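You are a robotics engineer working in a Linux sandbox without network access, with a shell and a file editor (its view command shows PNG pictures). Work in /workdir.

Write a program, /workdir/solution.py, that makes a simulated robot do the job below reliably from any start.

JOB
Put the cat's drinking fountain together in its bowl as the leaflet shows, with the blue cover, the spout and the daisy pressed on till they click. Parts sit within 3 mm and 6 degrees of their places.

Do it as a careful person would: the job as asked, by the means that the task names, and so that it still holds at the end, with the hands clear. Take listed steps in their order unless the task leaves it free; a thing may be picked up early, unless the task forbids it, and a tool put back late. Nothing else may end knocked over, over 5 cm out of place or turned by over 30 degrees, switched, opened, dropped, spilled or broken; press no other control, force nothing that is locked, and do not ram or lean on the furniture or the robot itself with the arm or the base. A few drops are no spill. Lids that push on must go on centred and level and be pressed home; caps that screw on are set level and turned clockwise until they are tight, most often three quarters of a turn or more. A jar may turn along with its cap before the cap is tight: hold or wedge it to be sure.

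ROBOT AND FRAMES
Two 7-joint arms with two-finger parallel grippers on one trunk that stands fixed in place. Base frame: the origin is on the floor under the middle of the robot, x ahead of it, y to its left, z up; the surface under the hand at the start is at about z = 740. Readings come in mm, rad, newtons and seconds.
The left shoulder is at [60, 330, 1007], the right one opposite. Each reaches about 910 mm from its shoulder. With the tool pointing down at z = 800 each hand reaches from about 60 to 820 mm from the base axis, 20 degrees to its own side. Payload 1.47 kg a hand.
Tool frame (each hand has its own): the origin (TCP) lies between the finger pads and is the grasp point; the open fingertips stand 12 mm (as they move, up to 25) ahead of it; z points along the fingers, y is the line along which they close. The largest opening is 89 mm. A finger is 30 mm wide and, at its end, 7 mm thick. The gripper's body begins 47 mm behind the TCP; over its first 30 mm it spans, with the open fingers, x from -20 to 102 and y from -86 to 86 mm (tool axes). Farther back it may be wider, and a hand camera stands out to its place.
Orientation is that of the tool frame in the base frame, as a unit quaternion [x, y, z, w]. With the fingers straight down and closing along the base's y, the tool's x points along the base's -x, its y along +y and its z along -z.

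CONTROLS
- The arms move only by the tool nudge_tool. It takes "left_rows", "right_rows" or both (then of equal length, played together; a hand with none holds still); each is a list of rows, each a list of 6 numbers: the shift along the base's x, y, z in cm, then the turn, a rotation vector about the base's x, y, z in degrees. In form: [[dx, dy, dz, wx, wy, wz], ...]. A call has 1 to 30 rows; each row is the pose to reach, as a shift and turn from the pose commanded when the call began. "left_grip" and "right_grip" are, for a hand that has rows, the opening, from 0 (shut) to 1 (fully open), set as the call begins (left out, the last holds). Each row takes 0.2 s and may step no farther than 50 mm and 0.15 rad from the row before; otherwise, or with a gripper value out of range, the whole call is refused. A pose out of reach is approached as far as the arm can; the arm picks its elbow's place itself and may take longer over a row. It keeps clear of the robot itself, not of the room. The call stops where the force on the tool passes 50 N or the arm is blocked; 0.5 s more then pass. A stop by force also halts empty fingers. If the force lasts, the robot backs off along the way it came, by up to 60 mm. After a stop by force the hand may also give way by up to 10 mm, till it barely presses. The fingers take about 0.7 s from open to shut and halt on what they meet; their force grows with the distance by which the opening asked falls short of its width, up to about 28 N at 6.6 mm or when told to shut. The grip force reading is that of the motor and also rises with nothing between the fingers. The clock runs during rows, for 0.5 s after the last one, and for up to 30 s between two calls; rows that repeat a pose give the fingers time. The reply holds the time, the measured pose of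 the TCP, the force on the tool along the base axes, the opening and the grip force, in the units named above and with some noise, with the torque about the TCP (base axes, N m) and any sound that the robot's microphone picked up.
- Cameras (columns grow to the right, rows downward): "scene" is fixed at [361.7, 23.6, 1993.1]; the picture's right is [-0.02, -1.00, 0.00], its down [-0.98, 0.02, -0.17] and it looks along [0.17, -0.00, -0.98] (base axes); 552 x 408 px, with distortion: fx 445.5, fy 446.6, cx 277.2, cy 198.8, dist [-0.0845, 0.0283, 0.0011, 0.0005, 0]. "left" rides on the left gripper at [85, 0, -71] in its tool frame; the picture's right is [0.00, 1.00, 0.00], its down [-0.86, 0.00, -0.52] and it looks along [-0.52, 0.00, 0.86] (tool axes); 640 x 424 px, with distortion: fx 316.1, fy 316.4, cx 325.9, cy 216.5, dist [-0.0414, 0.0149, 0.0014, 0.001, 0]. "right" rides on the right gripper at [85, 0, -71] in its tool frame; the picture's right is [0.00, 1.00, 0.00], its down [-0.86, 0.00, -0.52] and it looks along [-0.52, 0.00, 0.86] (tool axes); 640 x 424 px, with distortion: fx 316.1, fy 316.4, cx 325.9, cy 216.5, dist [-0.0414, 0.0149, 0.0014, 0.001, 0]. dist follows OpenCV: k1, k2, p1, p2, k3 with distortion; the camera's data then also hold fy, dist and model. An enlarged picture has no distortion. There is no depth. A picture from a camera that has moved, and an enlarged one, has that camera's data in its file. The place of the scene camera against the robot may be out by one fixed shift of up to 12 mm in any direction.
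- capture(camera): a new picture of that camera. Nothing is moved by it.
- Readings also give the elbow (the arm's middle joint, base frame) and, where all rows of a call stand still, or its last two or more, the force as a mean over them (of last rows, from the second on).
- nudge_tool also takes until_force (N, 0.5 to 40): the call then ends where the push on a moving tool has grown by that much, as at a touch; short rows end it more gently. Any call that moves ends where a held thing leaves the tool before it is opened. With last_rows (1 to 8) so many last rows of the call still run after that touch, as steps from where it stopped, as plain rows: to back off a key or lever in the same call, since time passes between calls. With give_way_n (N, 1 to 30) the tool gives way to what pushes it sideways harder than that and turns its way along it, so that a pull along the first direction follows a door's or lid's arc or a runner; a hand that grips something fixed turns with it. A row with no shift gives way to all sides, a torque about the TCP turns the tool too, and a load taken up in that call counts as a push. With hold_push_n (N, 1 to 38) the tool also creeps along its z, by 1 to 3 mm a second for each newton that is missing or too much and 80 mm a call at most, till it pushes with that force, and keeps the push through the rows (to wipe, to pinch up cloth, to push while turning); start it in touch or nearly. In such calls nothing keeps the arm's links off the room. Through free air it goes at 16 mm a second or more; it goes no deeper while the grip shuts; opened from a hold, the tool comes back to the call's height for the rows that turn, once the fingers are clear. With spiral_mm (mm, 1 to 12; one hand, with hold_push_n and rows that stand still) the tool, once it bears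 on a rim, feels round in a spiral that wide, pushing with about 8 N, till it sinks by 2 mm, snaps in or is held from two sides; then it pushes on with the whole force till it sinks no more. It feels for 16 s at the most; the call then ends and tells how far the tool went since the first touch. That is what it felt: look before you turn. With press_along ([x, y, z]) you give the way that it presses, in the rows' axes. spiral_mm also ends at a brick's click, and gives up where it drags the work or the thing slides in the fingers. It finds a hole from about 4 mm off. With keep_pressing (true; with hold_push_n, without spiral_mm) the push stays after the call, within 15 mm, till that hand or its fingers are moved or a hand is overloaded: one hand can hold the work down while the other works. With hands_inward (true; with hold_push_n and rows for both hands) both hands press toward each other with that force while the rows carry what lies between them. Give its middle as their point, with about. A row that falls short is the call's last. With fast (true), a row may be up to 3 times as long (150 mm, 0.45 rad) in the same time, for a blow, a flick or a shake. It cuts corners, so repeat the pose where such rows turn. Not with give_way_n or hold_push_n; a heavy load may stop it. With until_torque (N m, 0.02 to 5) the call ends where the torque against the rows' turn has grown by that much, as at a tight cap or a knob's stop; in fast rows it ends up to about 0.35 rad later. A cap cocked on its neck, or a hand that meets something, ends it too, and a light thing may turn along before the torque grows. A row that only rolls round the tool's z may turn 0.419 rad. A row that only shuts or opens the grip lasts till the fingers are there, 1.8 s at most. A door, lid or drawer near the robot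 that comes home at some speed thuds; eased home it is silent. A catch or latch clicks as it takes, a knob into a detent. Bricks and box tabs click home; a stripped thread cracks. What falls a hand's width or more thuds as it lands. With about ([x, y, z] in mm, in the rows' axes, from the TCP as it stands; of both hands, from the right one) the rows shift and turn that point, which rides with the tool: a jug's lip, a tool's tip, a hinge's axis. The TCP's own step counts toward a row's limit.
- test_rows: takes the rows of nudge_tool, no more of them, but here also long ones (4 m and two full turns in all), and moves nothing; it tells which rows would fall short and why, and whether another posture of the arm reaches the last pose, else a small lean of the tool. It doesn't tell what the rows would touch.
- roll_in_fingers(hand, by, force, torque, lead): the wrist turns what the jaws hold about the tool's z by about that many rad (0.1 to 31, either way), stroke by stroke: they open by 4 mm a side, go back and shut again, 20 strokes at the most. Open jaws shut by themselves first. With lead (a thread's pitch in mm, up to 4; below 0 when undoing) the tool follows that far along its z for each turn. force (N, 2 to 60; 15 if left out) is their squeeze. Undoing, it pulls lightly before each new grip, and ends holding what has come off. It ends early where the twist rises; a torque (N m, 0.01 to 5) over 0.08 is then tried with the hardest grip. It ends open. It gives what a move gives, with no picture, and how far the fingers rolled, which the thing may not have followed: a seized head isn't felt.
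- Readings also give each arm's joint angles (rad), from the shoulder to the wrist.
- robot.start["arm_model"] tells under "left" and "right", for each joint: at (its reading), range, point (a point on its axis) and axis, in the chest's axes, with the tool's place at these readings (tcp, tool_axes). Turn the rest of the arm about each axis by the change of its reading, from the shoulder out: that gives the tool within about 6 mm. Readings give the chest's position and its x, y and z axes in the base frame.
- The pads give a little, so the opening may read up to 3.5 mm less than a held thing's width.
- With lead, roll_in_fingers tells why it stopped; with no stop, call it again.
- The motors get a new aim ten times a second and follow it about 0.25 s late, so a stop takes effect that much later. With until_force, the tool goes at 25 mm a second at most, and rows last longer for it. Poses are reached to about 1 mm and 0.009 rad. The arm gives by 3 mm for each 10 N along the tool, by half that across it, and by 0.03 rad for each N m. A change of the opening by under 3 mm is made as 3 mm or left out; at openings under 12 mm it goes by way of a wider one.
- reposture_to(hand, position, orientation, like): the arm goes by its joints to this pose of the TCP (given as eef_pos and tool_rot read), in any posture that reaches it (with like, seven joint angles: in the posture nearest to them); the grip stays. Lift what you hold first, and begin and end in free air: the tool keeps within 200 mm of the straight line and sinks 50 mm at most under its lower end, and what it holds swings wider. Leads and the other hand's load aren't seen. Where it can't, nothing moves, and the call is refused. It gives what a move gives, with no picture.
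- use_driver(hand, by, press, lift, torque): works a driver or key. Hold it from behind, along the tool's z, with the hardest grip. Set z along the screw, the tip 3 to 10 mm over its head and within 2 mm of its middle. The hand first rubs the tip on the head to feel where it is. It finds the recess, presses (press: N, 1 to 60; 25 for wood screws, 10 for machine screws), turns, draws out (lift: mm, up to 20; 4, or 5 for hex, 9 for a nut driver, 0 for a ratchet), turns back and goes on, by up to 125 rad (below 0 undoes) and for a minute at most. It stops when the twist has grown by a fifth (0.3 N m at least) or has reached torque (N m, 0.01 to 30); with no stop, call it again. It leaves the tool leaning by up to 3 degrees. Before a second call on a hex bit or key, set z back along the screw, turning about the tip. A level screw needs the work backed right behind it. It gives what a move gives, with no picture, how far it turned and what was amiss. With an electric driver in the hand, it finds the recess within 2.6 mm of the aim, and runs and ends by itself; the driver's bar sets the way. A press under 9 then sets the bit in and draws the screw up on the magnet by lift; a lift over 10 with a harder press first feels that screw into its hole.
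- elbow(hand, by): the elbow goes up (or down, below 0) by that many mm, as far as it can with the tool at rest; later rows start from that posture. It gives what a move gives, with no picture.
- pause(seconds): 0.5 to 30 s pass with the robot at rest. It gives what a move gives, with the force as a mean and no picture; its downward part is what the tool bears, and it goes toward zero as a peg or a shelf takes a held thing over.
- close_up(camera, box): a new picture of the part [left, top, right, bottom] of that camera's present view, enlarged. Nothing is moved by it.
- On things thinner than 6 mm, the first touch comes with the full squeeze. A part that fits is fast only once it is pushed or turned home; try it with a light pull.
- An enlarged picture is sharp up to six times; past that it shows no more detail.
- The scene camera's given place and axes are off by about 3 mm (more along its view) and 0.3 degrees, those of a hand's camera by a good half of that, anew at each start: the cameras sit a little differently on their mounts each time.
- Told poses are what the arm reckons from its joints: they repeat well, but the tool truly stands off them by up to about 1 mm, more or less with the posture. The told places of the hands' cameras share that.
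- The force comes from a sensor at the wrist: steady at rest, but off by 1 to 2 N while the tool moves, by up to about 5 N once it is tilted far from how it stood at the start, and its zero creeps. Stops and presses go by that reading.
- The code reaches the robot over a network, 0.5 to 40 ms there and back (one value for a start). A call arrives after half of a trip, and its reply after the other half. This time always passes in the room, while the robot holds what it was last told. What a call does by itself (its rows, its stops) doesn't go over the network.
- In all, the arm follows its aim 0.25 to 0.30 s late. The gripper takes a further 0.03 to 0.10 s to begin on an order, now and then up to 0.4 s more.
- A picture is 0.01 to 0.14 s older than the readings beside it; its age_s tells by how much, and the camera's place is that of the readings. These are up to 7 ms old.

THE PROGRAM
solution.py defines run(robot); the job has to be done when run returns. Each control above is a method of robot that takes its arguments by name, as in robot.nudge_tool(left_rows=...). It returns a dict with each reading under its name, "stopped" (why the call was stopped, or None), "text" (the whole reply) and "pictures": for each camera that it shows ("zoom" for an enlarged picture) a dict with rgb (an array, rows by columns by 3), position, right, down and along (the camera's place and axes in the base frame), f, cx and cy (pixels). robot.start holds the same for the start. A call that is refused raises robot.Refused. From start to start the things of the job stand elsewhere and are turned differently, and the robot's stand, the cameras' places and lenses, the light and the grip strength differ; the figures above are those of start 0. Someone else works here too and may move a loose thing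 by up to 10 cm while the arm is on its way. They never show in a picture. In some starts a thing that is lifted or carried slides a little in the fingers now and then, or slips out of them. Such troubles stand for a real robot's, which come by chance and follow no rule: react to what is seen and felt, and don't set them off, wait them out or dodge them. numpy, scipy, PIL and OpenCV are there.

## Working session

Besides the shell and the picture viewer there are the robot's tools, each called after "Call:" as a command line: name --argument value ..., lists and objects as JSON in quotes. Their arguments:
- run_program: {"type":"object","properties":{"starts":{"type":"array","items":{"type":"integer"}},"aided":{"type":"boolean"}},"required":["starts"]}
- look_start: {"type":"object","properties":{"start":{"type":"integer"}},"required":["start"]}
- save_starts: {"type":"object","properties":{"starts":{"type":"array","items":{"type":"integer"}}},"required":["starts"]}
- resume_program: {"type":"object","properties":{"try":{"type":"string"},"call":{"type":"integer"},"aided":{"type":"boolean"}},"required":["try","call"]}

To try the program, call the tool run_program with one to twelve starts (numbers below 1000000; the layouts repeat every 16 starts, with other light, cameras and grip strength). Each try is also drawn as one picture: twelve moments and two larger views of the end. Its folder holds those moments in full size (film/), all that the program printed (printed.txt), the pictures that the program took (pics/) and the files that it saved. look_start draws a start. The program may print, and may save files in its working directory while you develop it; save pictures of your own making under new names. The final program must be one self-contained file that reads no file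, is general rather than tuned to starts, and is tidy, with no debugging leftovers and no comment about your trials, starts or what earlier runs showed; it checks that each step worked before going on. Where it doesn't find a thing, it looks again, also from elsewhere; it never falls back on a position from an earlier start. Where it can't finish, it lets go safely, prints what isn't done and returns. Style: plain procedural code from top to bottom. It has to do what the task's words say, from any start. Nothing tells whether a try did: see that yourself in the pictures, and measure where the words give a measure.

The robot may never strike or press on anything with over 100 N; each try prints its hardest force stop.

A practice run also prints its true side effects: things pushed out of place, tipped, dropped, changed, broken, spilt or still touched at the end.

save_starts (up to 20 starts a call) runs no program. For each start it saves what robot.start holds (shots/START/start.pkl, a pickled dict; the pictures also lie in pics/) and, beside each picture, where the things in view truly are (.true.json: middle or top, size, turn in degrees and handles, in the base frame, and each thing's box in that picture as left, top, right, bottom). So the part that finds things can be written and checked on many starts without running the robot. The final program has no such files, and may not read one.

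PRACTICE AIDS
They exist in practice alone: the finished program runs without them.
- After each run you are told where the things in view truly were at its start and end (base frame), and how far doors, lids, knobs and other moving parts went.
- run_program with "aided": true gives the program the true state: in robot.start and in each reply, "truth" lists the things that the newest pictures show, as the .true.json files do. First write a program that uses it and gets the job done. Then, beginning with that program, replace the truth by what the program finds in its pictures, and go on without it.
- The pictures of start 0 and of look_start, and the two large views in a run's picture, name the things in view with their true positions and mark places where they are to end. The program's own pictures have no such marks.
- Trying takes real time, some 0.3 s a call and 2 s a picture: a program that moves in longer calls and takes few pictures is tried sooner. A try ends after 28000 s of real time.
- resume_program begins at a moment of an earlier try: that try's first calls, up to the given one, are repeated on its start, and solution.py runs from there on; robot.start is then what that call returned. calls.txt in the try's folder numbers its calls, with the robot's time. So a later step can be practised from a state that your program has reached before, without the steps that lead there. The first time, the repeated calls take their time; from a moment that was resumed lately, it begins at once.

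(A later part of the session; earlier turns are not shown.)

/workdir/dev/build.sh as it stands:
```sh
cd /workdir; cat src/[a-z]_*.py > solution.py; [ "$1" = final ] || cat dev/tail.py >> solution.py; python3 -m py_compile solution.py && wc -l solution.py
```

```bash
cd /workdir; cat src/b_models.py src/f_plan.py
```

```text
# ---------------------------------------------------------------- the gripper

DOWN = frame(turn=180 * Y)
FULLY_OPEN = 88.8


def tip(gap):
    """How far the fingertips stand ahead of the TCP at this opening."""
    return np.sqrt(55.2 ** 2 - (gap - 18.2) ** 2 / 4) - 29.9


def pair(x, y0, y1, z0, z1):
    return [box(DARK, -x, x, y0, y1, z0, z1), box(DARK, -x, x, -y1, -y0, z0, z1)]


def fingers(gap):
    """Both fingers with their links, in the tool frame."""
    y, z = 0.506 * gap, tip(gap)
    solids = (pair(13, y, y + 7, z - 41, z) + pair(16, y, y + 7, z - 41, z - 2)
              + pair(8, y, y + 14, z - 41, z - 11) + pair(17, y, y + 26, z - 60, z - 36))
    return shape(solids, [mirrored([
        line((12.8, y + 2.5, z - 3.2), (12.8, y + 6.3, z - 3.2), 3.2, 0.3),
        line((16, y + 7.05, z - 3), (16, y + 7.05, z - 19), 0, 0.7),
        line((7.8, y + 14.15, z - 13), (7.8, y + 14.15, z - 23), 0, 0.7),
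        line((7.8, y + 10, z - 11.1), (7.8, y + 13, z - 11.1), 0, 0.3),
        line((-11, y, z - 0.9), (11, y, z - 0.9)),
        line((-14.85, y, z - 5), (-14.85, y, z - 30)),
        line((14.85, y, z - 5), (14.85, y, z - 30))])])


@functools.cache
def hand_points(gap, spacing=7):
    """Points on the skin of the whole gripper, its camera included; closest on the fingers."""
    knuckle = 54 + 0.37 * gap
    solids = [*fingers(gap)["solids"], *pair(17, knuckle - 22, knuckle, -70, -36),
              box(DARK, -21, 30, -52, 52, -79, -47), box(DARK, -40, 40, -52, 52, -190, -79),
              box(DARK, -57, -32, -17, 17, -119, -83), box(DARK, 74, 106, -14, 14, -98, -66),
              box(DARK, 40, 86, -10, 10, -125, -92)]
    points = []
    for solid in solids:
        ends = np.reshape(solid[:6], (3, 2))
        step = spacing if ends[2, 1] > -30 else spacing + 6
        axes = [np.linspace(low, high, int((high - low) / step) + 2) for low, high in ends]
        block = np.stack(np.meshgrid(*axes), -1).reshape(-1, 3)
        points.append(block[np.isclose(block[:, :, None], ends).any((1, 2))])
    return np.vstack(points)


# ---------------------------------------------------------------- the parts
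# Each stands on the origin of its frame and looks the same again after a turn by its
# period. Seat is its height over the table when it is in place, entry how far over the
# seat it first meets the other parts, and slack how far over the seat it may be let go.
# Tipped lists its other ways of resting: the lean, the spin and the origin's height.

def grip(point, yaw, width, depth, ask=0, spare=8, roll=0, cost=0):
    """A hold on this point, that deep in the fingers, which close along y turned by yaw."""
    return dict(pose=frame(point, yaw * Z) @ frame(turn=roll * X) @ DOWN,
                width=width, depth=depth, ask=ask, open=round(width + 2 * spare), cost=cost)


BOWL = shape(
    [tube(BLUE, 87.2, 91.8, 60, 89), tube(BLUE, 76, 90, 0, 60), tube(BLUE, 0, 80, 0, 8),
     *[box(BLUE, 26.2, 28.9, -23.9, 23.9, 8, 15.4, yaw) for yaw in (0, 180)]],
    [circle(89.5, 88.1, 2.4),
     copies([line((26.2, -21, 15.5), (26.2, 21, 15.5), 0, 2),
             line((28.9, -24, 15.5), (28.9, 24, 15.5), 0, 2),
             mirrored([line((12.2, 21.15, 15.5), (26, 21.15, 15.5)),
                       line((12.2, 23.9, 15.5), (29, 23.9, 15.5)),
                       line((12.2, 21.15, 15.5), (12.2, 23.9, 15.5))])], 2)],
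    period=180, creases=[circle(86.8, 60.1), circle(82, 60.1), circle(76, 9)])

MOTOR = shape(
    [box(DARK, -24.6, 24.6, -17.3, 17.3, 2, 28.5), box(DARK, -22.3, 22.3, -19.6, 19.6, 2, 28.5),
     box(DARK, -22.3, 22.3, -17.3, 17.3, 0, 29.8), tube(DARK, 15.65, 17.6, 29, 33)],
    [copies([*[line((-22, 17.2, z), (22, 17.2, z), 2.65, 2) for z in (3, 27.5)],
             *[line((22.25, -17, z), (22.25, 17, z), 2.65, 2) for z in (3, 27.5)],
             *[line((22.25, y, 3), (22.25, y, 27), 2.65, 2) for y in (-17.2, 17.2)]], 2),
     circle(17.6, 33), circle(15.65, 33), circle(15.65, 30.1), circle(6.2, 30.1)],
    period=180, seat=8, entry=8, slack=3, on=["bowl"],
    tipped=[(90, 0, 24.9), (90, 90, 19.9), (180, 0, 33)],
    grips=[grip((0, 0, 22), 90, 50, 9), grip((0, 0, 22), 0, 40, 9, cost=1)])

ROTOR = shape(
    [tube(DARK, 0, 5.45, 0, 16), tube(LIGHT, 0, 2.7, 16, 26),
     *[box(LIGHT, -10, 10, -1, 1, 16, 23.9, yaw) for yaw in (0, 60, 120)]],
    [wall(5.45, 1, 15), circle(5.45, 0.1),
     copies([mirrored([line((3.5, 1, 23.9), (9.5, 1, 23.9), 0, 0.8),
                       line((10, 1, 17), (10, 1, 23.4), 0, 1.2)]),
             line((10, -0.5, 23.9), (10, 0.5, 23.9))], 6)],
    period=60, seat=22, entry=19, slack=12, drop=7, on=["motor"], tight=True, spins=True,
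    tipped=[(77, 30, 5.3), (162, 30, 25.6)],
    grips=[grip((0, 0, 21), 0, 18.3, 7), grip((0, 0, 20), 90, 20, 6, cost=4)],
    spare_grips=[grip((0, 0, 8), yaw, 10.9, 6, cost=4) for yaw in (0, 30)])

COVER = shape(
    [tube(BLUE, 0, 15, 0, 13.5), tube(BLUE, 0, 13.5, 0, 15), tube(BLUE, 0, 5, 15, 26),
     tube(BLUE, 0, 4, 15, 27)],
    [circle(15, 0), wall(15, 1, 13), circle(15, 13.5), circle(5.1, 15.1), wall(5, 16, 25),
     circle(5, 26), circle(4, 27), circle(2.95, 27)],
    period=0, seat=38, entry=10, slack=2.4, on=["motor"], press=(15, 14), tight=True,
    tipped=[(90, 0, 15), (129, 0, 20.1)],
    grips=[grip((0, 0, 10.5), 0, 29.6, 4.5)])

FOAM = shape(
    [tube(DARK, 18.6, 29, 2, 16), tube(DARK, 18.6, 27, 0, 17.9)],
    [circle(27.1, 2, 1.95), wall(29.05, 3, 15), circle(27.1, 16, 1.95), circle(18.6, 17.9),
     circle(18.6, 0)],
    period=0, seat=38, entry=15, slack=2, on=["motor", "cover"], soft=True,
    tipped=[(90, 0, 29)],
    grips=[grip((0, 0, 11), 0, 58, 6, ask=53)])

SPOUT = shape(
    [tube(LIGHT, 0, 9.55, 0, 5), tube(LIGHT, 0, 8.05, 0, 67.8), tube(LIGHT, 0, 6, 60, 76.8),
     tube(LIGHT, 0, 5, 60, 77.8)],
    [circle(9.55, 0), wall(9.55, 1, 5), line((0, 0, 10), (0, 0, 66), 8.05, 1.5), circle(8.05, 67.8),
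     wall(6, 69, 76), circle(5.05, 77.8), circle(3.9, 77.8)],
    period=0, seat=53, entry=12, slack=4, on=["cover"], press=(78, 0), tight=True,
    tipped=[(91.4, 0, 9.6)],
    grips=[grip((0, 0, 56), 0, 16.1, 9)])

TRAY = shape(
    [tube(LIGHT, 83, 85.6, 0, 26), tube(LIGHT, 10, 83, 0, 3), tube(LIGHT, 10, 13, 0, 11.8),
     *[box(LIGHT, -1.5, 1.5, 12, 83, 0, 16.6, yaw) for yaw in (0, 180)]],
    [circle(85.7, 26), circle(83, 26), circle(85.4, 0), circle(13.05, 11.8), circle(10, 11.8),
     copies([line((x, 15, 16.6), (x, 80, 16.6)) for x in (-1.5, 1.5)], 2),
     copies([line((30, y, 3.2), (66, y, 3.2), 0, 12) for y in (-0.7, 0.7)], 24, 7.5)],
    period=180, seat=60, entry=71, slack=2.5, on=["spout", "bowl"],
    grips=[grip((0, 33, 12), 90, 2.8, 6, spare=6)]
    + [grip(84.3 * heading(yaw) + 19 * Z, yaw + side, 2.6, 8, spare=6, cost=3)
       for yaw in range(-60, 61, 30) for side in (-90, 90)])

FILTER = shape(
    [tube(LIGHT, 15.6, 81.1, 0, 9.2, 3.2), box(BLUE, 25, 60, -2, 2, 9, 23.3),
     tube(DARK, 23, 74.4, 9, 10.7, 10, 8.9), tube(DARK, 23, 74.4, 9, 10.7, 8.9, 10, -90)],
    [mirrored([circle(81.15, 9.2, 0, (0, 86)), circle(81.15, 0, 0, (0, 86)),
               *[line((3.2, 18, z), (3.2, 78, z), 0, 3) for z in (0, 9.2)],
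               circle(15.6, 9.2, 0, (0, 70)), circle(74.45, 10.7, 0, (10, 78)),
               line((9.95, 24, 10.7), (9.95, 68, 10.7), 0, 2),
               line((24, 8.9, 10.7), (68, 8.9, 10.7), 0, 2),
               line((27, 2.05, 23.2), (58, 2.05, 23.2), 0, 2)])],
    period=360, seat=63, entry=23, slack=4, on=["tray"],
    grips=[grip((42, 0, 18.5), yaw, 4.4, 6, spare=6, cost=yaw / 100) for yaw in (0, 180)])

DISH = shape(
    [tube(LIGHT, 9, 90, 0, 2.5), tube(LIGHT, 9, 11.9, 0, 5.7), tube(LIGHT, 90.5, 92, 2, 8),
     tube(LIGHT, 93.5, 95, 8, 13), tube(LIGHT, 94.7, 96.2, 13, 15.8)],
    [circle(96.2, 15.85), circle(88.3, 2.5), circle(11.9, 5.7), circle(9, 5.7)],
    period=0, seat=90, entry=41, slack=4, on=["spout"],
    grips=[grip((92.8, 0, 10), 90 * side, 4, 6, spare=4.5, roll=22 * side) for side in (-1, 1)])

DAISY = shape(
    [tube(DARK, 0, 10, 0, 13), tube(LIGHT, 10, 16, 13, 17.3), tube(LIGHT, 16, 24, 17, 21.5),
     *[box(LIGHT, 20, 27.5, -6, 6, 20, 21.8, yaw) for yaw in range(30, 360, 60)],
     tube(YELLOW, 0, 9.6, 13, 22), tube(YELLOW, 0, 7.5, 13, 25.8)],
    [copies([circle(9.6, 22, 0, (-85, 85), 21.8, 0.77)], 6, 30), circle(10.1, 17.4),
     circle(3, 21, 6.8), circle(10, 0)],
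    period=60, seat=121, entry=10, slack=4, on=["spout"], press=(27.5, 0), tight=True, soft=True,
    tipped=[(47.5, 0, 7.4), (80, 0, 23.7), (166, 0, 27.7)],
    grips=[grip((0, 0, 20.5), yaw, 55, 9, ask=47, cost=0.5 * (yaw == 0)) for yaw in (0, 30)])

MODELS = {"bowl": BOWL, "motor": MOTOR, "rotor": ROTOR, "cover": COVER, "foam ring": FOAM,
          "spout": SPOUT, "tray": TRAY, "first filter": FILTER, "second filter": FILTER,
          "dish": DISH, "daisy": DAISY}
TABLE = 740.0


def rests(model):
    """The poses in which the part can rest on the table, upright first."""
    return [frame((TABLE + height) * Z, angle * Y) @ frame(turn=spin * Z)
            for angle, spin, height in [(0, 0, 0)] + model.get("tipped", [])]


# ---------------------------------------------------------------- choosing how to take and put
# A choice has poses to choose from, a first cost for each, and a further cost that is
# worked out only for those that may win. What can't be done costs infinitely much.

def obstacles(job, but):
    return [(MODELS[name], pose) for name, pose in job.poses.items() if name != but] + job.room


def room_for(points, things):
    """The least distance of these points from the things, up to 12 mm."""
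    least = 12.0
    for model, pose in things:
        near = points[length(points - middle_of(model, pose)) < model["size"] + 15]
        if len(near):
            least = min(least, clearance(model, pose, near).min())
    return least


def posture_cost(hand, tools, rise=0):
    """How awkward these poses, and the way straight up from them, are for the arm."""
    tilt, turn = 180 - lean(tools), np.abs(wrist(hand, tools))
    far = np.maximum(stretch(hand, tools), stretch(hand, shifted(tools, rise * Z)))
    near = np.minimum(stretch(hand, tools), stretch(hand, shifted(tools, 110 * Z)))
    cost = tilt / 12 + (turn / 100) ** 2 + (np.maximum(0, far - 600) / 22) ** 2
    cost += np.maximum(0, far - 640) / 3 + np.maximum(0, 240 - near) / 20
    return np.where((tilt > 56) | (turn > 135) | (far > 646) | (near < 180), np.inf, cost)


def table_cost(tools, gap, least):
    """How near the open hand comes to the table at these poses."""
    low = (tools[:, 2, :3] @ hand_points(gap, FAR).T).min(1) + tools[:, 2, 3] - TABLE
    return np.where(low < least, np.inf, 2 * np.maximum(0, 1.5 - low))


def backed(tool, distance):
    return tool @ frame(-distance * Z)


def crowding_cost(hand, tool, gap, things, least):
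    """How narrow it is for the open hand at this pose and on its way there."""
    room = 12.0
    for back, up in ((0, 0), (15, 0), (30, 0), (30, 20), (30, 45), (30, 75), (0, 25), (0, 60)):
        points = apply(raised(hand, backed(tool, back), up), hand_points(gap))
        room = min(room, room_for(points[points[:, 2] < TABLE + 200], things))
        if room < least:
            return np.inf
    return (12 - room) / 6 + max(0, 3 * least - room)


@functools.cache
def spins(period):
    """The turns after which a thing looks just the same."""
    return np.array([frame(turn=angle * Z) for angle in range(0, 360, period or 15)])


def cheapest(choice, limit=np.inf):
    """The whole cost and the pose of the best of a choice; no pose if none is under the limit."""
    best = None
    for k in np.argsort(choice.costs):
        if choice.costs[k] >= limit:
            break
        cost = choice.costs[k] + choice.further_cost(choice.poses[k])
        if cost < limit:
            limit, best = cost, choice.poses[k]
    return limit, best


def takings(job, hand, name, hold, gap):
    """The choice of the tool's poses for taking the part where it lies, with this hold.

    Poses like those that were just tried in vain cost more.
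    """
    model, pose, things = MODELS[name], job.poses[name], obstacles(job, name)

    def further_cost(tool):
        if room_for(apply(tool, hand_points(gap)), [(model, pose)]) < 0:
            return np.inf
        eye = (backed(tool, 30) @ job.mounts[hand])[:3, 3]
        seen = unhidden(eye, edge_points(model, pose)[::9], things, 0).mean()
        return crowding_cost(hand, tool, gap, things, 2) + 6 * (1 - seen)

    tools = pose @ spins(model["period"]) @ hold
    turn = np.abs(wrist(hand, tools) - wrist(hand, tool_pose(job, hand)))
    costs = posture_cost(hand, tools) + table_cost(tools, gap, -1.5)
    costs += turn / 400 if hand == job.hand else 0.3
    for tried in job.tried:
        costs += 3 * (length(((tools - tried) @ job.mounts[hand])[:, :3, 3]) < 35)
    return SimpleNamespace(poses=tools, costs=costs, further_cost=further_cost)


def puttings(job, hand, name, hold, gap, goals):
    """The choice of the part's poses for putting it on one of the goals, with this hold."""
    model, things = MODELS[name], obstacles(job, name)
    rise, drop = (0, 0) if goals.aside else (model["entry"] + 12, model.get("drop", 0))

    def further_cost(goal):
        return crowding_cost(hand, shifted(goal @ hold, drop * Z), gap, things, 1 + goals.aside)

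    tools = goals.poses @ hold
    costs = goals.costs + posture_cost(hand, tools, rise)
    costs[costs < np.inf] += table_cost(tools[costs < np.inf], gap, -4)
    return SimpleNamespace(poses=goals.poses, costs=costs, further_cost=further_cost)


def pinches(model, pose):
    """Grips on the middle of a small part from all sides, however it lies."""
    middle, grips = middle_of(model, pose), []
    for yaw in range(0, 360, 15):
        across = np.abs((edge_points(model, pose) - middle) @ heading(yaw + 90))
        width = 2 * np.ceil(np.max(across + model["edges"][:, 6]))
        one = grip(middle, yaw, width, 4, (width - 10) * model.get("soft", 0), 4, cost=width / 10)
        if one["open"] < FULLY_OPEN:
            grips.append(dict(one, pose=inverse(pose) @ one["pose"]))
    return grips


def holds(job, name, anyhow=False):
    """The ways to hold a part as it lies: cost, grip and the tool's pose on the part."""
    model, tipped = MODELS[name], round(lean(job.poses[name]))
    grips, tilts = model["grips"], range(-48, 49, 4)
    if anyhow:
        grips, tilts = pinches(model, job.poses[name]), range(-48, 49, 12)
    elif tipped > 10:
        tilts = {wrap(tilt + side * tipped) for tilt in range(-55, 56, 5) for side in (-1, 1)}
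        grips = grips + model.get("spare_grips", [])
        grips += [dict(one, open=round(one["width"] + 8), cost=one["cost"] + 3) for one in grips]
    return [(one["cost"] + abs(aside) / 9 + (depth < one["depth"]) * 2, one,
             one["pose"] @ frame(turn=tilt * Y) @ frame([aside, 0, depth - tip(one["width"])]))
            for one in grips for tilt in sorted(tilts, key=abs)
            for aside in (0, 5, -5, 9, -9) for depth in {one["depth"], 4}]


def can_take(job, name):
    return any(cheapest(takings(job, hand, name, hold, one["open"]))[1] is not None
               for _, one, hold in holds(job, name) for hand in SIDE)


def plan_move(job, name, goals, anyhow=False):
    """The best hand, grip and taking pose for moving a part to one of the goals, or None."""
    ways, best, least = [], None, np.inf
    for cost, one, hold in holds(job, name, anyhow):
        for hand in SIDE:
            taking = takings(job, hand, name, hold, one["open"])
            if taking.costs.min() < np.inf:
                putting = puttings(job, hand, name, hold, one["open"], goals)
                bound = cost + taking.costs.min() + putting.costs.min()
                ways.append((bound, cost, hand, one, taking, putting))
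    for bound, cost, hand, one, taking, putting in sorted(ways, key=first):
        if bound >= least - 0.2:
            break
        to_take, tool = cheapest(taking, least - cost - putting.costs.min())
        to_put, goal = cheapest(putting, least - cost - to_take) if tool is not None else (0, None)
        if goal is not None:
            least = cost + to_take + to_put
            best = SimpleNamespace(hand=hand, grip=one, tool=tool, goal=goal, aside=goals.aside)
    return best


def seats(job, name):
    """The goals where the part belongs. A filter fits either half of the tray that is free."""
    model, turn = MODELS[name], bearing(job.poses["tray" if "filter" in name else "bowl"][:, 0])
    place = np.mean([job.poses[other][:3, 3] for other in model["on"]], 0)
    place[2] = job.poses["bowl"][2, 3] + model["seat"]
    poses = frame(place, turn * Z) @ spins(180 if model is FILTER else model["period"])
    for other in job.placed:
        if MODELS[other] is model and other != name:
            poses = poses[poses[:, :3, 0] @ job.poses[other][:3, 0] < 0]
    return SimpleNamespace(poses=poses, costs=np.zeros(len(poses)), aside=False)


def righting_cost(job, name, pose):
    """How awkward it is to take a tipped part with the hand leaning toward its top."""
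    model, top = MODELS[name], bearing(pose[:3, 2])
    if lean(pose) < 5:
        return 0.0
    gap = model["grips"][0]["open"]
    tool = turned(upright_tool(middle_of(model, pose), top + 180), 50 * heading(top + 90))
    tool = backed(tool, tip(gap) - 4)
    cost, hand = min((float(posture_cost(hand, tool)), hand) for hand in SIDE)
    return cost + crowding_cost(hand, tool, gap, obstacles(job, name), 2) if cost < np.inf else cost


def free_places(job, name, near, rest):
    """Goals on the table for resting this way, in easy reach and with room all round."""
    model, places, tipped = MODELS[name], grid(X, Y, 480, 30) + [540, 0, TABLE], lean(rest) > 5
    reach = np.min([length((places - shoulder(hand))[:, :2]) for hand in SIDE], 0)
    room = np.min([length((places - middle_of(other, pose))[:, :2]) - other["radius"]
                   for other, pose in obstacles(job, name)], 0) - model["radius"]
    cost = length((places - near)[:, :2]) / 200 + np.maximum(0, 70 + 30 * tipped - room) / 10
    cost[(room < 20) | (reach > 620) | (np.abs(places[:, 0] - 540) > 150)
         | (np.abs(places[:, 1]) > 530 - model["radius"])] = np.inf
    goals, alike = [], spins(model["period"])
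    for k in np.argsort(cost)[:4]:
        for turn in range(0, 360 if tipped else model["period"] or 1, 30):
            pose = frame(turn=turn * Z) @ rest
            pose = shifted(pose, (places[k] - middle_of(model, pose)) * [1, 1, 0])
            goals.append((cost[k] + righting_cost(job, name, pose), pose @ alike))
    goals = sorted(goals, key=first)[:16 if tipped else None]
    return SimpleNamespace(poses=np.vstack([poses for _, poses in goals]), aside=True,
                           costs=np.repeat([cost for cost, _ in goals], len(alike)))
```

```bash
cd /workdir; cat src/a_geometry.py; cat dev/tail.py; cat runs/051_start5030/printed.txt; cat runs/051_start5024/printed.txt
```

```text
"""Put the cat's drinking fountain together in its bowl, as the leaflet shows.

The parts are found in a plan view, from the scene camera or else from the hands.
A hand camera then measures each part on the table, in the fingers and in its place
by fitting a model of it to the edges in the picture. Lengths are in mm and angles
in degrees; a pose is a 4 x 4 matrix.
"""
import functools
import re
from types import SimpleNamespace

import cv2
import numpy as np
from scipy.spatial.transform import Rotation

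X, Y, Z = np.eye(3)


# ---------------------------------------------------------------- poses

def frame(position=(0, 0, 0), turn=(0, 0, 0)):
    """The pose with this position and this rotation vector."""
    pose = np.eye(4)
    pose[:3, :3] = Rotation.from_rotvec(np.radians(turn)).as_matrix()
    pose[:3, 3] = position
    return pose


def inverse(pose):
    return np.linalg.inv(pose)


def apply(pose, points):
    return np.asarray(points, float) @ pose[:3, :3].T + pose[:3, 3]


def shifted(pose, shift):
    return frame(shift) @ pose


def turned(pose, turn, about=None):
    """The pose turned by a rotation vector about a point, by default its origin."""
    about = pose[:3, 3] if about is None else about
    return frame(about, turn) @ frame(-about) @ pose


def turn_between(start, end):
    return np.degrees(Rotation.from_matrix(end[:3, :3] @ start[:3, :3].T).as_rotvec())


def length(vectors):
    return np.linalg.norm(vectors, axis=-1)


def unit(vectors):
    return vectors / np.maximum(length(vectors), 1e-9)[..., None]


def heading(angle):
    return np.array([np.cos(np.radians(angle)), np.sin(np.radians(angle)), 0.0])


def bearing(vector):
    return np.degrees(np.arctan2(vector[..., 1], vector[..., 0]))


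def wrap(angle, period=360):
    return (angle + period / 2) % period - period / 2


def upright_turn(axis):
    """The least rotation vector that brings the vertical onto this axis."""
    across = np.cross(Z, axis)
    return unit(across) * np.degrees(np.arctan2(length(across), axis[2]))


def lean(pose):
    """How far the pose's z axis is from pointing up."""
    return np.degrees(np.arccos(np.clip(pose[..., 2, 2], -1, 1)))


def first(option):
    return option[0]


def grid(one, other, reach, step):
    """Shifts along two axes, up to reach either way."""
    count = int(round(reach / step))
    a, b = np.mgrid[-count:count + 1, -count:count + 1].reshape(2, -1) * float(step)
    return a[:, None] * one + b[:, None] * other


# ---------------------------------------------------------------- shapes
# A solid is a box cut to a ring round the z axis, [x0, x1, y0, y1, z0, z1, r0, r1],
# turned by a yaw and with a colour. An edge point is [place, direction, radius]:
# with a radius it is the middle of a rounded edge, which is seen by its outline.

WOOD, DARK, LIGHT, BLUE, YELLOW = range(5)
FAR = 1e4


def tube(colour, r0, r1, z0, z1, x0=-FAR, y0=-FAR, yaw=0):
    return [max(x0, -r1), r1, max(y0, -r1), r1, z0, z1, r0, r1, yaw, colour]


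def box(colour, x0, x1, y0, y1, z0, z1, yaw=0):
    return [x0, x1, y0, y1, z0, z1, 0, FAR, yaw, colour]


def edge(points, directions, radius):
    points, directions = np.broadcast_arrays(points, directions)
    return np.vstack([np.c_[points, directions, np.full(len(points), r)]
                      for r in {radius, -radius}])


def line(start, end, radius=0, step=1.0):
    start, end = np.array(start, float), np.array(end, float)
    count = max(2, int(length(end - start) / step))
    share = (np.arange(count)[:, None] + 0.5) / count
    return edge(start + share * (end - start), unit(end - start), radius)


def circle(r, z, radius=0, arc=(0, 360), x=0, oval=1):
    count = max(4, int((arc[1] - arc[0]) * np.sqrt(r + radius) / 18))
    angle = np.radians(arc[0] + (arc[1] - arc[0]) * (np.arange(count) + 0.5) / count)
    cos, sin, zero = np.cos(angle), np.sin(angle), np.zeros(count)
    return edge(np.c_[x + oval * r * cos, r * sin, zero + z],
                unit(np.c_[-oval * sin, cos, zero]), radius)


def wall(r, z0, z1):
    return line((0, 0, z0), (0, 0, z1), r)


def copies(edges, count, start=0):
    """The edges repeated evenly round the z axis."""
    edges = np.vstack(edges)
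    turns = [frame(turn=Z * (start + 360 * k / count)) for k in range(count)]
    return np.vstack([np.c_[apply(t, edges[:, :3]), apply(t, edges[:, 3:6]), edges[:, 6]]
                      for t in turns])


def mirrored(edges):
    """The edges and their mirror image in the x-z plane."""
    edges = np.vstack(edges)
    return np.vstack([edges, edges * [1, -1, 1, 1, -1, 1, 1]])


def shape(solids, edges, **facts):
    """A model, with the middle of its edges, their reach from it, and their radius and height."""
    edges = np.vstack(edges)
    middle = (edges[:, :3].min(0) + edges[:, :3].max(0)) / 2
    radius = np.max(length(edges[:, :2] - middle[:2]) + edges[:, 6])
    return dict(solids=np.array(solids, float), edges=edges, middle=middle,
                size=np.max(length(edges[:, :3] - middle) + edges[:, 6]),
                radius=radius, wide=radius > 50, height=edges[:, 2].max(), **facts)


def middle_of(model, pose):
    return apply(pose, model["middle"])


def edge_points(model, pose):
    return apply(pose, model["edges"][:, :3])


def undersides(model, pose):
    """The edge points, those of rounded edges moved down to their lowest."""
    level = length(np.cross(model["edges"][:, 3:6], pose[2, :3]))
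    return edge_points(model, pose) - np.outer(np.abs(model["edges"][:, 6]) * level, Z)


def in_solids(solids, points):
    """The coordinates of points in each solid's own frame, as solids by points."""
    cos, sin = np.cos(np.radians(solids[:, 8:9])), np.sin(np.radians(solids[:, 8:9]))
    x, y, z = points.T
    return x * cos + y * sin, y * cos - x * sin, z + 0 * cos


def clearance(model, pose, points):
    """How far each point is from the model; below zero inside it."""
    solids = model["solids"]
    x, y, z = in_solids(solids, apply(inverse(pose), points))
    x0, x1, y0, y1, z0, z1, r0, r1 = solids[:, :8].T[:, :, None]
    r = np.hypot(x, y)
    hole = np.where(r0 > 0, r0 - r, -FAR)
    return np.max([x0 - x, x - x1, y0 - y, y - y1, z0 - z, z - z1, r - r1, hole], 0).min(0)


def first_hits(model, pose, eye, points, grow=0.0):
    """For each solid and point, the share of the way from the eye where the solid is met."""
    solids, back = model["solids"], inverse(pose)
    origin = in_solids(solids, apply(back, [eye]))
    way = [p - o + 1e-7 for p, o in zip(in_solids(solids, apply(back, points)), origin)]
    enter, leave = 0.0, np.inf
    for k in range(3):
        a = (solids[:, 2 * k, None] - grow - origin[k]) / way[k]
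        b = (solids[:, 2 * k + 1, None] + grow - origin[k]) / way[k]
        enter, leave = np.maximum(enter, np.minimum(a, b)), np.minimum(leave, np.maximum(a, b))
    square = way[0] ** 2 + way[1] ** 2
    nearest = -(origin[0] * way[0] + origin[1] * way[1]) / square
    aside = (origin[0] + nearest * way[0]) ** 2 + (origin[1] + nearest * way[1]) ** 2
    bore = np.where(solids[:, 6:7] > 0, np.maximum(solids[:, 6:7] - grow, 0), 0)
    outer = np.sqrt(np.maximum((solids[:, 7:8] + grow) ** 2 - aside, 0) / square)
    inner = np.sqrt(np.maximum(bore ** 2 - aside, 0) / square)
    enter, leave = np.maximum(enter, nearest - outer), np.minimum(leave, nearest + outer)
    enter = np.where(np.abs(enter - nearest) < inner, nearest + inner, enter)
    return np.where(enter < leave, enter, np.inf)


def unhidden(eye, points, things, grow):
    """Which points the eye sees past all things, each a model and its pose."""
    free = np.ones(len(points), bool)
    for model, pose in things:
        free &= first_hits(model, pose, eye, points, grow).min(0) >= 1
    return free


# ---- development hooks
import time as _time, pickle as _pickle, os as _os, traceback as _tb
np.set_printoptions(precision=1,suppress=True,linewidth=200)
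_LOG=open('log.txt','w'); _S=dict(n=0,job=None,truth=[],t0=_time.time())
_os.makedirs('ov',exist_ok=True)
_NAMES={'bowl':'fountain bowl','dish':'drinking dish','tray':'filter tray','first filter':'carbon filter','second filter':'carbon filter','daisy':'plastic daisy','foam ring':'foam ring','motor':'cordless pump motor','cover':'rotor cover','spout':'riser spout','rotor':'pump rotor'}
def _log(*a):
    j=_S['job']; _LOG.write(('%5.0f '%j.reading['t'] if j else '')+' '.join(str(x) for x in a)+'\n'); _LOG.flush()
_print=print
def print(*a): _log('PRINT',*a); _print(*a)
def _wrap(name,after=None,before=None):
    f=globals()[name]
    def g(*a,**k):
        if a and isinstance(a[0],SimpleNamespace): _S['job']=a[0]
        if before: before(*a,**k)
        t=_time.time(); r=f(*a,**k); _S['dt']=_time.time()-t
        if after: after(r,*a,**k)
        return r
    globals()[name]=g
def _pose(P): return f'{P[:3,3]} yaw {bearing(P[:,0]):.1f} lean {lean(P):.1f}' if P is not None else 'None'
def _tool(j,T,h=None): return f'{T[:3,3]} beta {wrist(h or j.hand,T):.0f} tilt {length(tilt_of(T)):.0f} far {stretch(h or j.hand,T):.0f}'
def _true(name,P):
    ts=[t for t in _S['truth'] if t['name']==_NAMES[name]]
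    if not ts or P is None: return ''
    m=apply(P,MODELS[name]['middle']); t=min(ts,key=lambda t:length(m-t['centre']))
    return f"| true d {m[:2]-t['centre'][:2]} z {t['foot_top_z'][0]} yaw {t['yaw']} tilt {t['tilt']}"
def _note(j,r):
    ex=[l for l in r['text'].split('\n') if l and not l.startswith(('stopped in row','t:','left_','right_','chest','left joints','right joints','truth'))]
    if ex or r['stopped'] or _S.get('v'): _log('   reply',r[j.hand+'_eef_pos'],'F',r[j.hand+'_force'],'gap',r[j.hand+'_finger_gap'],str(r['stopped']).replace('the force on the tool changed by as much as was asked','touch')[31:75],str(ex)[:250])
_wrap('note',before=_note)
_fit=fit
def _draw(picture,model,P,q):
    _S['n']+=1; im=np.uint8(255*(np.clip(picture['rgb'][:,:,::-1],0,255)/255.)**0.7).copy(); pts,_=outline(picture,model,P)
    for u in project(picture,pts): cv2.circle(im,(int(u[0]*16),int(u[1]*16)),14,(0,0,255),-1,cv2.LINE_AA,4)
    cv2.putText(im,f"{_S['n']} {q:.2f}",(4,30),0,1,(0,255,0),2); cv2.imwrite(f"ov/{_S['n']:03d}.jpg",im); _S['fit']=_S.get('fit','')+f"#{_S['n']} q {q:.2f} n {len(pts)} "
def fit(pictures,model,*a,**k):
    P,q=_fit(pictures,model,*a,**k)
    if 'seen' not in pictures[0] and len(pictures)==1: _draw(pictures[0],model,P,q)
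    return P,q
def _slim(p): return dict(rgb=np.uint8(p['rgb']),f=p['f'],cx=p['middle'][0],cy=p['middle'][1],pose=p['pose'],others=p['others'])
def _fallen(r,pictures,model,place,things):
    name=[n for n in MODELS if MODELS[n] is model][0]
    _pickle.dump(dict(pics=[_slim(p) for p in pictures],name=name,place=place,things=things,truth=_S['truth']),open(f"fallen{_S['n']+1:03d}.pkl",'wb'))
    for p in pictures: _draw(p,model,*r)
    _log('  fallen %.0fs'%_S['dt'],name,'round',place,_fits(),_pose(r[0]),_true(name,r[0]))
_wrap('locate_fallen',_fallen)
def _fits(): return _S.pop('fit','')
def close_up(job,camera,corners,_f=close_up):
    rb=job.robot
    def cu(**k):
        r=rb.close_up(**k); _S['truth']=r.get('truth') or []; return r
    job.robot=SimpleNamespace(close_up=cu)
    try: return _f(job,camera,corners)
    finally: job.robot=rb
def _pv(r,tiles):
    _S['pv']=_S.get('pv',0)+1; _pickle.dump([_slim(p) for p in tiles],open(f"view{_S['pv']:02d}.pkl",'wb')); _log('  view',_S['pv'],[p['pose'][:3,3] for p in tiles[::2]],_S['job'].hand and _S['job'].reading[_S['job'].hand+'_joint angles'])
_wrap('plan_view',_pv)
_wrap('calibrate',lambda r,j,h:_log('calibrate',h,j.mounts[h][:3,3],_fits()))
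_wrap('survey',lambda r,j,*a:_log('survey %.0fs'%_S['dt'],' '.join(f"{n[:4]}{middle_of(MODELS[n],P)[:2].round()}{round(lean(P)) or ''}" for n,P in sorted(j.poses.items(),key=lambda t:list(MODELS).index(t[0])) if n not in j.placed)))
_wrap('measure',lambda r,j,n,*a,**k:_log('  measure',n,_fits(),_pose(r),'moved',(r-j.poses[n])[:3,3] if r is not None else '',_true(n,r)))
_wrap('measure_held',lambda r,j:_log('  held',_fits(),'moved',(j.held.pose-_S['hp'])[:3,3],turn_between(_S['hp'],j.held.pose),'gap',read(j,'finger_gap'),_true(j.held.name,tool_pose(j)@j.held.pose)),lambda j:_S.update(hp=j.held.pose.copy()))
_wrap('plan_for',lambda r,j,n:_log(' plan %.1fs'%_S['dt'],n,r.hand,'STAGE%.0f'%lean(r.goal) if r.aside else 'final','grip',([g['pose'] is r.grip['pose'] for g in MODELS[n]['grips']]+[True]).index(True),'w',r.grip['width'],r.grip['open'],_tool(j,r.tool,r.hand),'->',r.goal[:3,3].round()))
_wrap('ease_in',lambda r,j,g:_log('  eased',r,'%.1f'%height_over(j,g)))
_wrap('take',lambda r,j,n:_log(' took',n,'gap',read(j,'finger_gap'),'in hand',j.held.pose[:3,3]))
_wrap('lower',lambda r,j,g,b:_log('  lowered to %.1f'%r,'off',(tool_pose(j)@j.held.pose-g)[:2,3],'F',read(j,'force')))
_wrap('press',lambda r,j,*a:(_S.update(v=0),_log(' pressed',j.clicks)),lambda j,T,c:(_S.update(v=1),_log(' press',_tool(j,T))))
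def _state(j,n):
    _log('PART',n,'call',_S['calls'],'real %.0f'%(_time.time()-_S['t0']))
    _pickle.dump({k:v for k,v in vars(j).items() if k not in ('robot','reading','lenses')},open(f"state{_S['calls']}.pkl",'wb'))
_wrap('fit_part',None,_state)
class _Count:
    def __init__(s,r): s._r=r; s.start=r.start; s.Refused=r.Refused
    def __getattr__(s,n):
        def f(**k):
            _S['calls']+=1; return getattr(s._r,n)(**k)
        return f
_S['calls']=0
_RESUME=None
_new=new_job; _ready=get_ready
def get_ready(job,hand):
    if not _RESUME: _ready(job,hand)
def new_job(robot):
    if not _RESUME: return _new(robot)
    import base64,zlib
    d=_pickle.loads(zlib.decompress(base64.b64decode(_RESUME[1])))
    d.setdefault('tried',[]); d.setdefault('scene_fit',True)
    if d['held']: d['held'].model=MODELS[d['held'].name]
    lenses={c:robot.capture(camera=c)['pictures'][c] for c in ('scene','left','right')}
    job=SimpleNamespace(robot=robot,reading=robot.pause(seconds=0.5),lenses=lenses,**d); _S['calls']+=_RESUME[0]
    return job
_wrap('park',lambda r,j:_log('  parked',j.reading['left_joint angles'],j.reading['right_joint angles']) if _S.get('v') else None)
_run=run
def run(robot):
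    try: _run(_Count(robot))
    except Exception:
        _log(_tb.format_exc()); raise
    finally:
        j=_S['job']; _log('END',j.placed,j.clicks,_fits())
        T=robot.capture(camera='scene').get('truth') or []
        for t in T: _log('  true',t['name'],t['centre'],t['yaw'],t['tilt'],t['foot_top_z'])
Setback: the motor is no longer where it was.
Setback: the dish sits askew.
The fountain is together.
Setback: the motor is no longer where it was.
Setback: the motor slipped out of the fingers.
Setback: the bowl is no longer where it was.
Setback: the foam ring is no longer where it was.
Setback: the foam ring is no longer where it was.
Setback: the foam ring is no longer where it was.
Setback: the foam ring is no longer where it was.
Giving up: the foam ring can't be found.
Not done: the foam ring is not in place; the spout is not in place; the tray is not in place; the first filter is not in place; the second filter is not in place; the dish is not in place; the daisy is not in place.
```

```bash
cd /workdir; ls runs/051_start5030 runs/051_start5030/pics | tail -80 | tr '\n' ' '; wc -l runs/051_start5030/calls.txt; tail -150 runs/051_start5030/calls.txt | cut -c1-220
```

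```text
376_zoom.json 376_zoom.png 378_zoom.json 378_zoom.png 386_zoom.json 386_zoom.png 389_zoom.json 389_zoom.png 392_zoom.json 392_zoom.png 396_zoom.json 396_zoom.png 406_zoom.json 406_zoom.png 410_zoom.json 410_zoom.png 412_zoom.json 412_zoom.png 415_zoom.json 415_zoom.png 417_zoom.json 417_zoom.png 429_zoom.json 429_zoom.png 431_zoom.json 431_zoom.png 434_zoom.json 434_zoom.png 438_zoom.json 438_zoom.png 448_zoom.json 448_zoom.png 451_zoom.json 451_zoom.png 455_zoom.json 455_zoom.png 457_zoom.json 457_zoom.png 461_zoom.json 461_zoom.png 463_zoom.json 463_zoom.png 475_zoom.json 475_zoom.png 477_zoom.json 477_zoom.png 480_zoom.json 480_zoom.png 484_zoom.json 484_zoom.png 491_zoom.json 491_zoom.png 494_zoom.json 494_zoom.png 500_zoom.json 500_zoom.png 505_zoom.json 505_zoom.png 507_zoom.json 507_zoom.png 519_zoom.json 519_zoom.png 521_zoom.json 521_zoom.png 524_zoom.json 524_zoom.png 528_zoom.json 528_zoom.png 534_zoom.json 534_zoom.png 537_zoom.json 537_zoom.png 539_zoom.json 539_zoom.png 546_zoom.json 546_zoom.png 548_zoom.json 548_zoom.png 557_zoom.json 557_zoom.png 521 runs/051_start5030/calls.txt
372 612.2 s nudge_tool
373 613.3 s nudge_tool
374 614.4 s nudge_tool
375 621.0 s nudge_tool
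376 622.2 s nudge_tool
377 623.8 s nudge_tool
378 625.9 s nudge_tool
379 627.5 s nudge_tool
380 629.4 s nudge_tool
381 630.4 s pause
382 630.4 s close_up
383 631.5 s pause
384 631.5 s close_up
385 635.4 s nudge_tool
386 636.4 s pause
387 636.4 s close_up
388 638.5 s nudge_tool
389 644.5 s nudge_tool
390 645.5 s pause
391 645.5 s close_up
392 646.7 s nudge_tool
393 647.8 s nudge_tool
394 648.9 s nudge_tool
395 652.9 s nudge_tool
396 654.4 s nudge_tool
397 658.9 s nudge_tool
398 660.1 s nudge_tool
399 661.1 s pause
400 661.1 s close_up
401 668.2 s nudge_tool
402 669.2 s pause
403 669.2 s close_up
404 673.4 s nudge_tool
405 675.1 s nudge_tool
406 676.1 s pause
407 676.1 s close_up
408 679.2 s pause
409 679.2 s close_up
410 680.8 s nudge_tool
411 682.2 s nudge_tool
412 683.2 s pause
413 683.2 s close_up
414 686.3 s pause
415 686.3 s close_up
416 687.7 s nudge_tool
417 688.8 s nudge_tool
418 690.0 s nudge_tool
419 696.5 s nudge_tool
420 698.1 s nudge_tool
421 699.6 s nudge_tool
422 701.5 s nudge_tool
423 703.1 s nudge_tool
424 706.0 s nudge_tool
425 707.0 s pause
426 707.0 s close_up
427 708.1 s pause
428 708.1 s close_up
429 715.0 s nudge_tool
430 716.0 s pause
431 716.0 s close_up
432 721.8 s nudge_tool
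433 724.3 s nudge_tool
434 725.3 s pause
435 725.3 s close_up
436 729.5 s nudge_tool
437 731.2 s nudge_tool
438 733.8 s nudge_tool
439 734.9 s nudge_tool
440 735.9 s pause
441 735.9 s close_up
442 739.8 s nudge_tool
443 740.8 s pause
444 740.8 s close_up
445 743.8 s nudge_tool
446 745.0 s nudge_tool
447 746.1 s nudge_tool
448 748.6 s nudge_tool
449 749.6 s pause
450 749.6 s close_up
451 752.6 s nudge_tool
452 753.7 s nudge_tool
453 755.2 s nudge_tool
454 756.2 s pause
455 756.2 s close_up
456 759.2 s pause
457 759.2 s close_up
458 760.4 s nudge_tool
459 761.5 s nudge_tool
460 762.6 s nudge_tool
461 769.2 s nudge_tool
462 771.0 s nudge_tool
463 772.6 s nudge_tool
464 774.7 s nudge_tool
465 776.3 s nudge_tool
466 778.4 s nudge_tool
467 779.4 s pause
468 779.4 s close_up
469 780.5 s pause
470 780.5 s close_up
471 783.6 s nudge_tool
472 784.6 s pause
473 784.6 s close_up
474 786.2 s nudge_tool
475 791.5 s nudge_tool
476 792.5 s pause
477 792.6 s close_up
478 796.6 s nudge_tool
479 798.1 s nudge_tool
480 802.6 s nudge_tool
481 803.8 s nudge_tool
482 804.8 s pause
483 804.8 s close_up
484 808.6 s nudge_tool
485 809.6 s pause
486 809.6 s close_up
487 810.8 s pause
488 810.8 s close_up
489 812.0 s nudge_tool
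490 813.1 s nudge_tool
491 814.3 s nudge_tool
492 816.8 s nudge_tool
493 817.8 s pause
494 817.8 s close_up
495 819.1 s pause
496 819.1 s close_up
497 820.3 s nudge_tool
498 821.4 s nudge_tool
499 822.5 s nudge_tool
500 827.2 s nudge_tool
501 828.7 s nudge_tool
502 830.6 s nudge_tool
503 832.0 s nudge_tool
504 833.0 s pause
505 833.0 s close_up
506 835.0 s nudge_tool
507 838.0 s nudge_tool
508 839.1 s nudge_tool
509 841.8 s nudge_tool
510 843.1 s nudge_tool
511 844.4 s nudge_tool
512 845.8 s nudge_tool
513 847.1 s nudge_tool
514 848.4 s nudge_tool
515 849.8 s nudge_tool
516 851.1 s nudge_tool
517 852.4 s nudge_tool
518 853.8 s nudge_tool
519 855.9 s nudge_tool
520 857.4 s nudge_tool
521 862.8 s nudge_tool
```

```bash
cd /workdir; cat dev/sheet.py; cat dev/resume.sh; cat dev/stat.py; ls runs/051_start5030; python3 dev/sheet.py 051_start5030 425 560 6
```

```text
import cv2,numpy as np,glob,sys
run,a,b=sys.argv[1],int(sys.argv[2]),int(sys.argv[3]); cols=int((sys.argv[4:] or [8])[0]); w=1560//cols; h=w*424//640
fs=[f for f in sorted(glob.glob(f'/workdir/runs/{run}/pics/*_zoom.png')) if a<=int(f.split('/')[-1].split('_')[0])<=b]; ims=[]
for f in fs:
    i=cv2.resize(cv2.imread(f),(w,h),interpolation=cv2.INTER_AREA); i=np.uint8(255*(i/255.)**0.8); cv2.putText(i,f.split('/')[-1].split('_')[0],(2,14),0,0.5,(0,255,0),1); ims.append(i)
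while len(ims)%cols: ims.append(0*ims[0])
cv2.imwrite('/tmp/m.png',np.vstack([np.hstack(ims[k:k+cols]) for k in range(0,len(ims),cols)])); print(len(fs))
# usage: resume.sh run call [extra.py]
cd /workdir; sh dev/build.sh; python3 -c "
import base64,zlib,sys
print('_RESUME=',(int('$2'),base64.b64encode(zlib.compress(open('runs/$1/state$2.pkl','rb').read())).decode()))" >> solution.py; [ -z "$3" ] || cat $3 >> solution.py
import sys,glob,re
import numpy as np
from collections import defaultdict
low=defaultdict(list); q=defaultdict(list); pr=defaultdict(list); td=defaultdict(list); qh=defaultdict(list)
for pat in sys.argv[1:]:
  for d in sorted(glob.glob(f'/workdir/runs/{pat}*')):
    part=None; seq=[]; lastF=0; tag=d.split('/')[-1]
    for l in open(d+'/log.txt'):
        m=re.search(r'PART (.*) call',l)
        if m: part=m[1]
        m=re.search(r'lowered to (\S+)',l)
        if m: seq.append(float(m[1]))
        m=re.search(r'eased (\w+) (\S+)',l)
        if m:
            low[part].append('/'.join('%.1f'%s for s in seq)+('' if abs(seq[-1]-float(m[2]))<0.2 else '>'+m[2])+('' if m[1]=='True' else 'FAIL')); seq=[]
        if 'PART' in l: seq=[]
        m=re.search(r'F \[(\S+), (\S+), (\S+)\].*snap',l)
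        if m: pr[part].append(float(m[3]))
        m=re.search(r'measure (\D+?) .*#(\d+) q (\S+) n (\d+) (None|\[)',l)
        if m and (float(m[3])<0.62): q[m[1]].append(f'{tag[4:]}#{m[2]}:{m[3]}/{m[4]}({part[:3]})')
        m=re.findall(r'#(\d+) q (\S+)',l) if '  held' in l else None
        if m and max(float(x[1]) for x in m[-3:])<0.62: qh[part].append(f'{tag[4:]}#{m[-1][0]}:{max(float(x[1]) for x in m[-3:])}')
        m=re.search(r'held .*moved \[(.*?)\] \[(.*?)\]',l)
        if m:
            a=np.array(m[1].split(),float); b=np.array(m[2].split(),float)
            if np.abs(a).max()>2 or np.abs(b).max()>3: td[part].append(f'{tag[4:]}@{l.split()[0]}:{a}{b}')
for t,D in (('LOWER',low),('SNAP',pr),('WEAK',q),('WEAKHELD',qh),('SLID',td)):
    print(t)
    for k,v in D.items(): print('  ',k,' '.join(map(str,v)))
calls.txt
film
film.png
pics
printed.txt
solution.py
29
```

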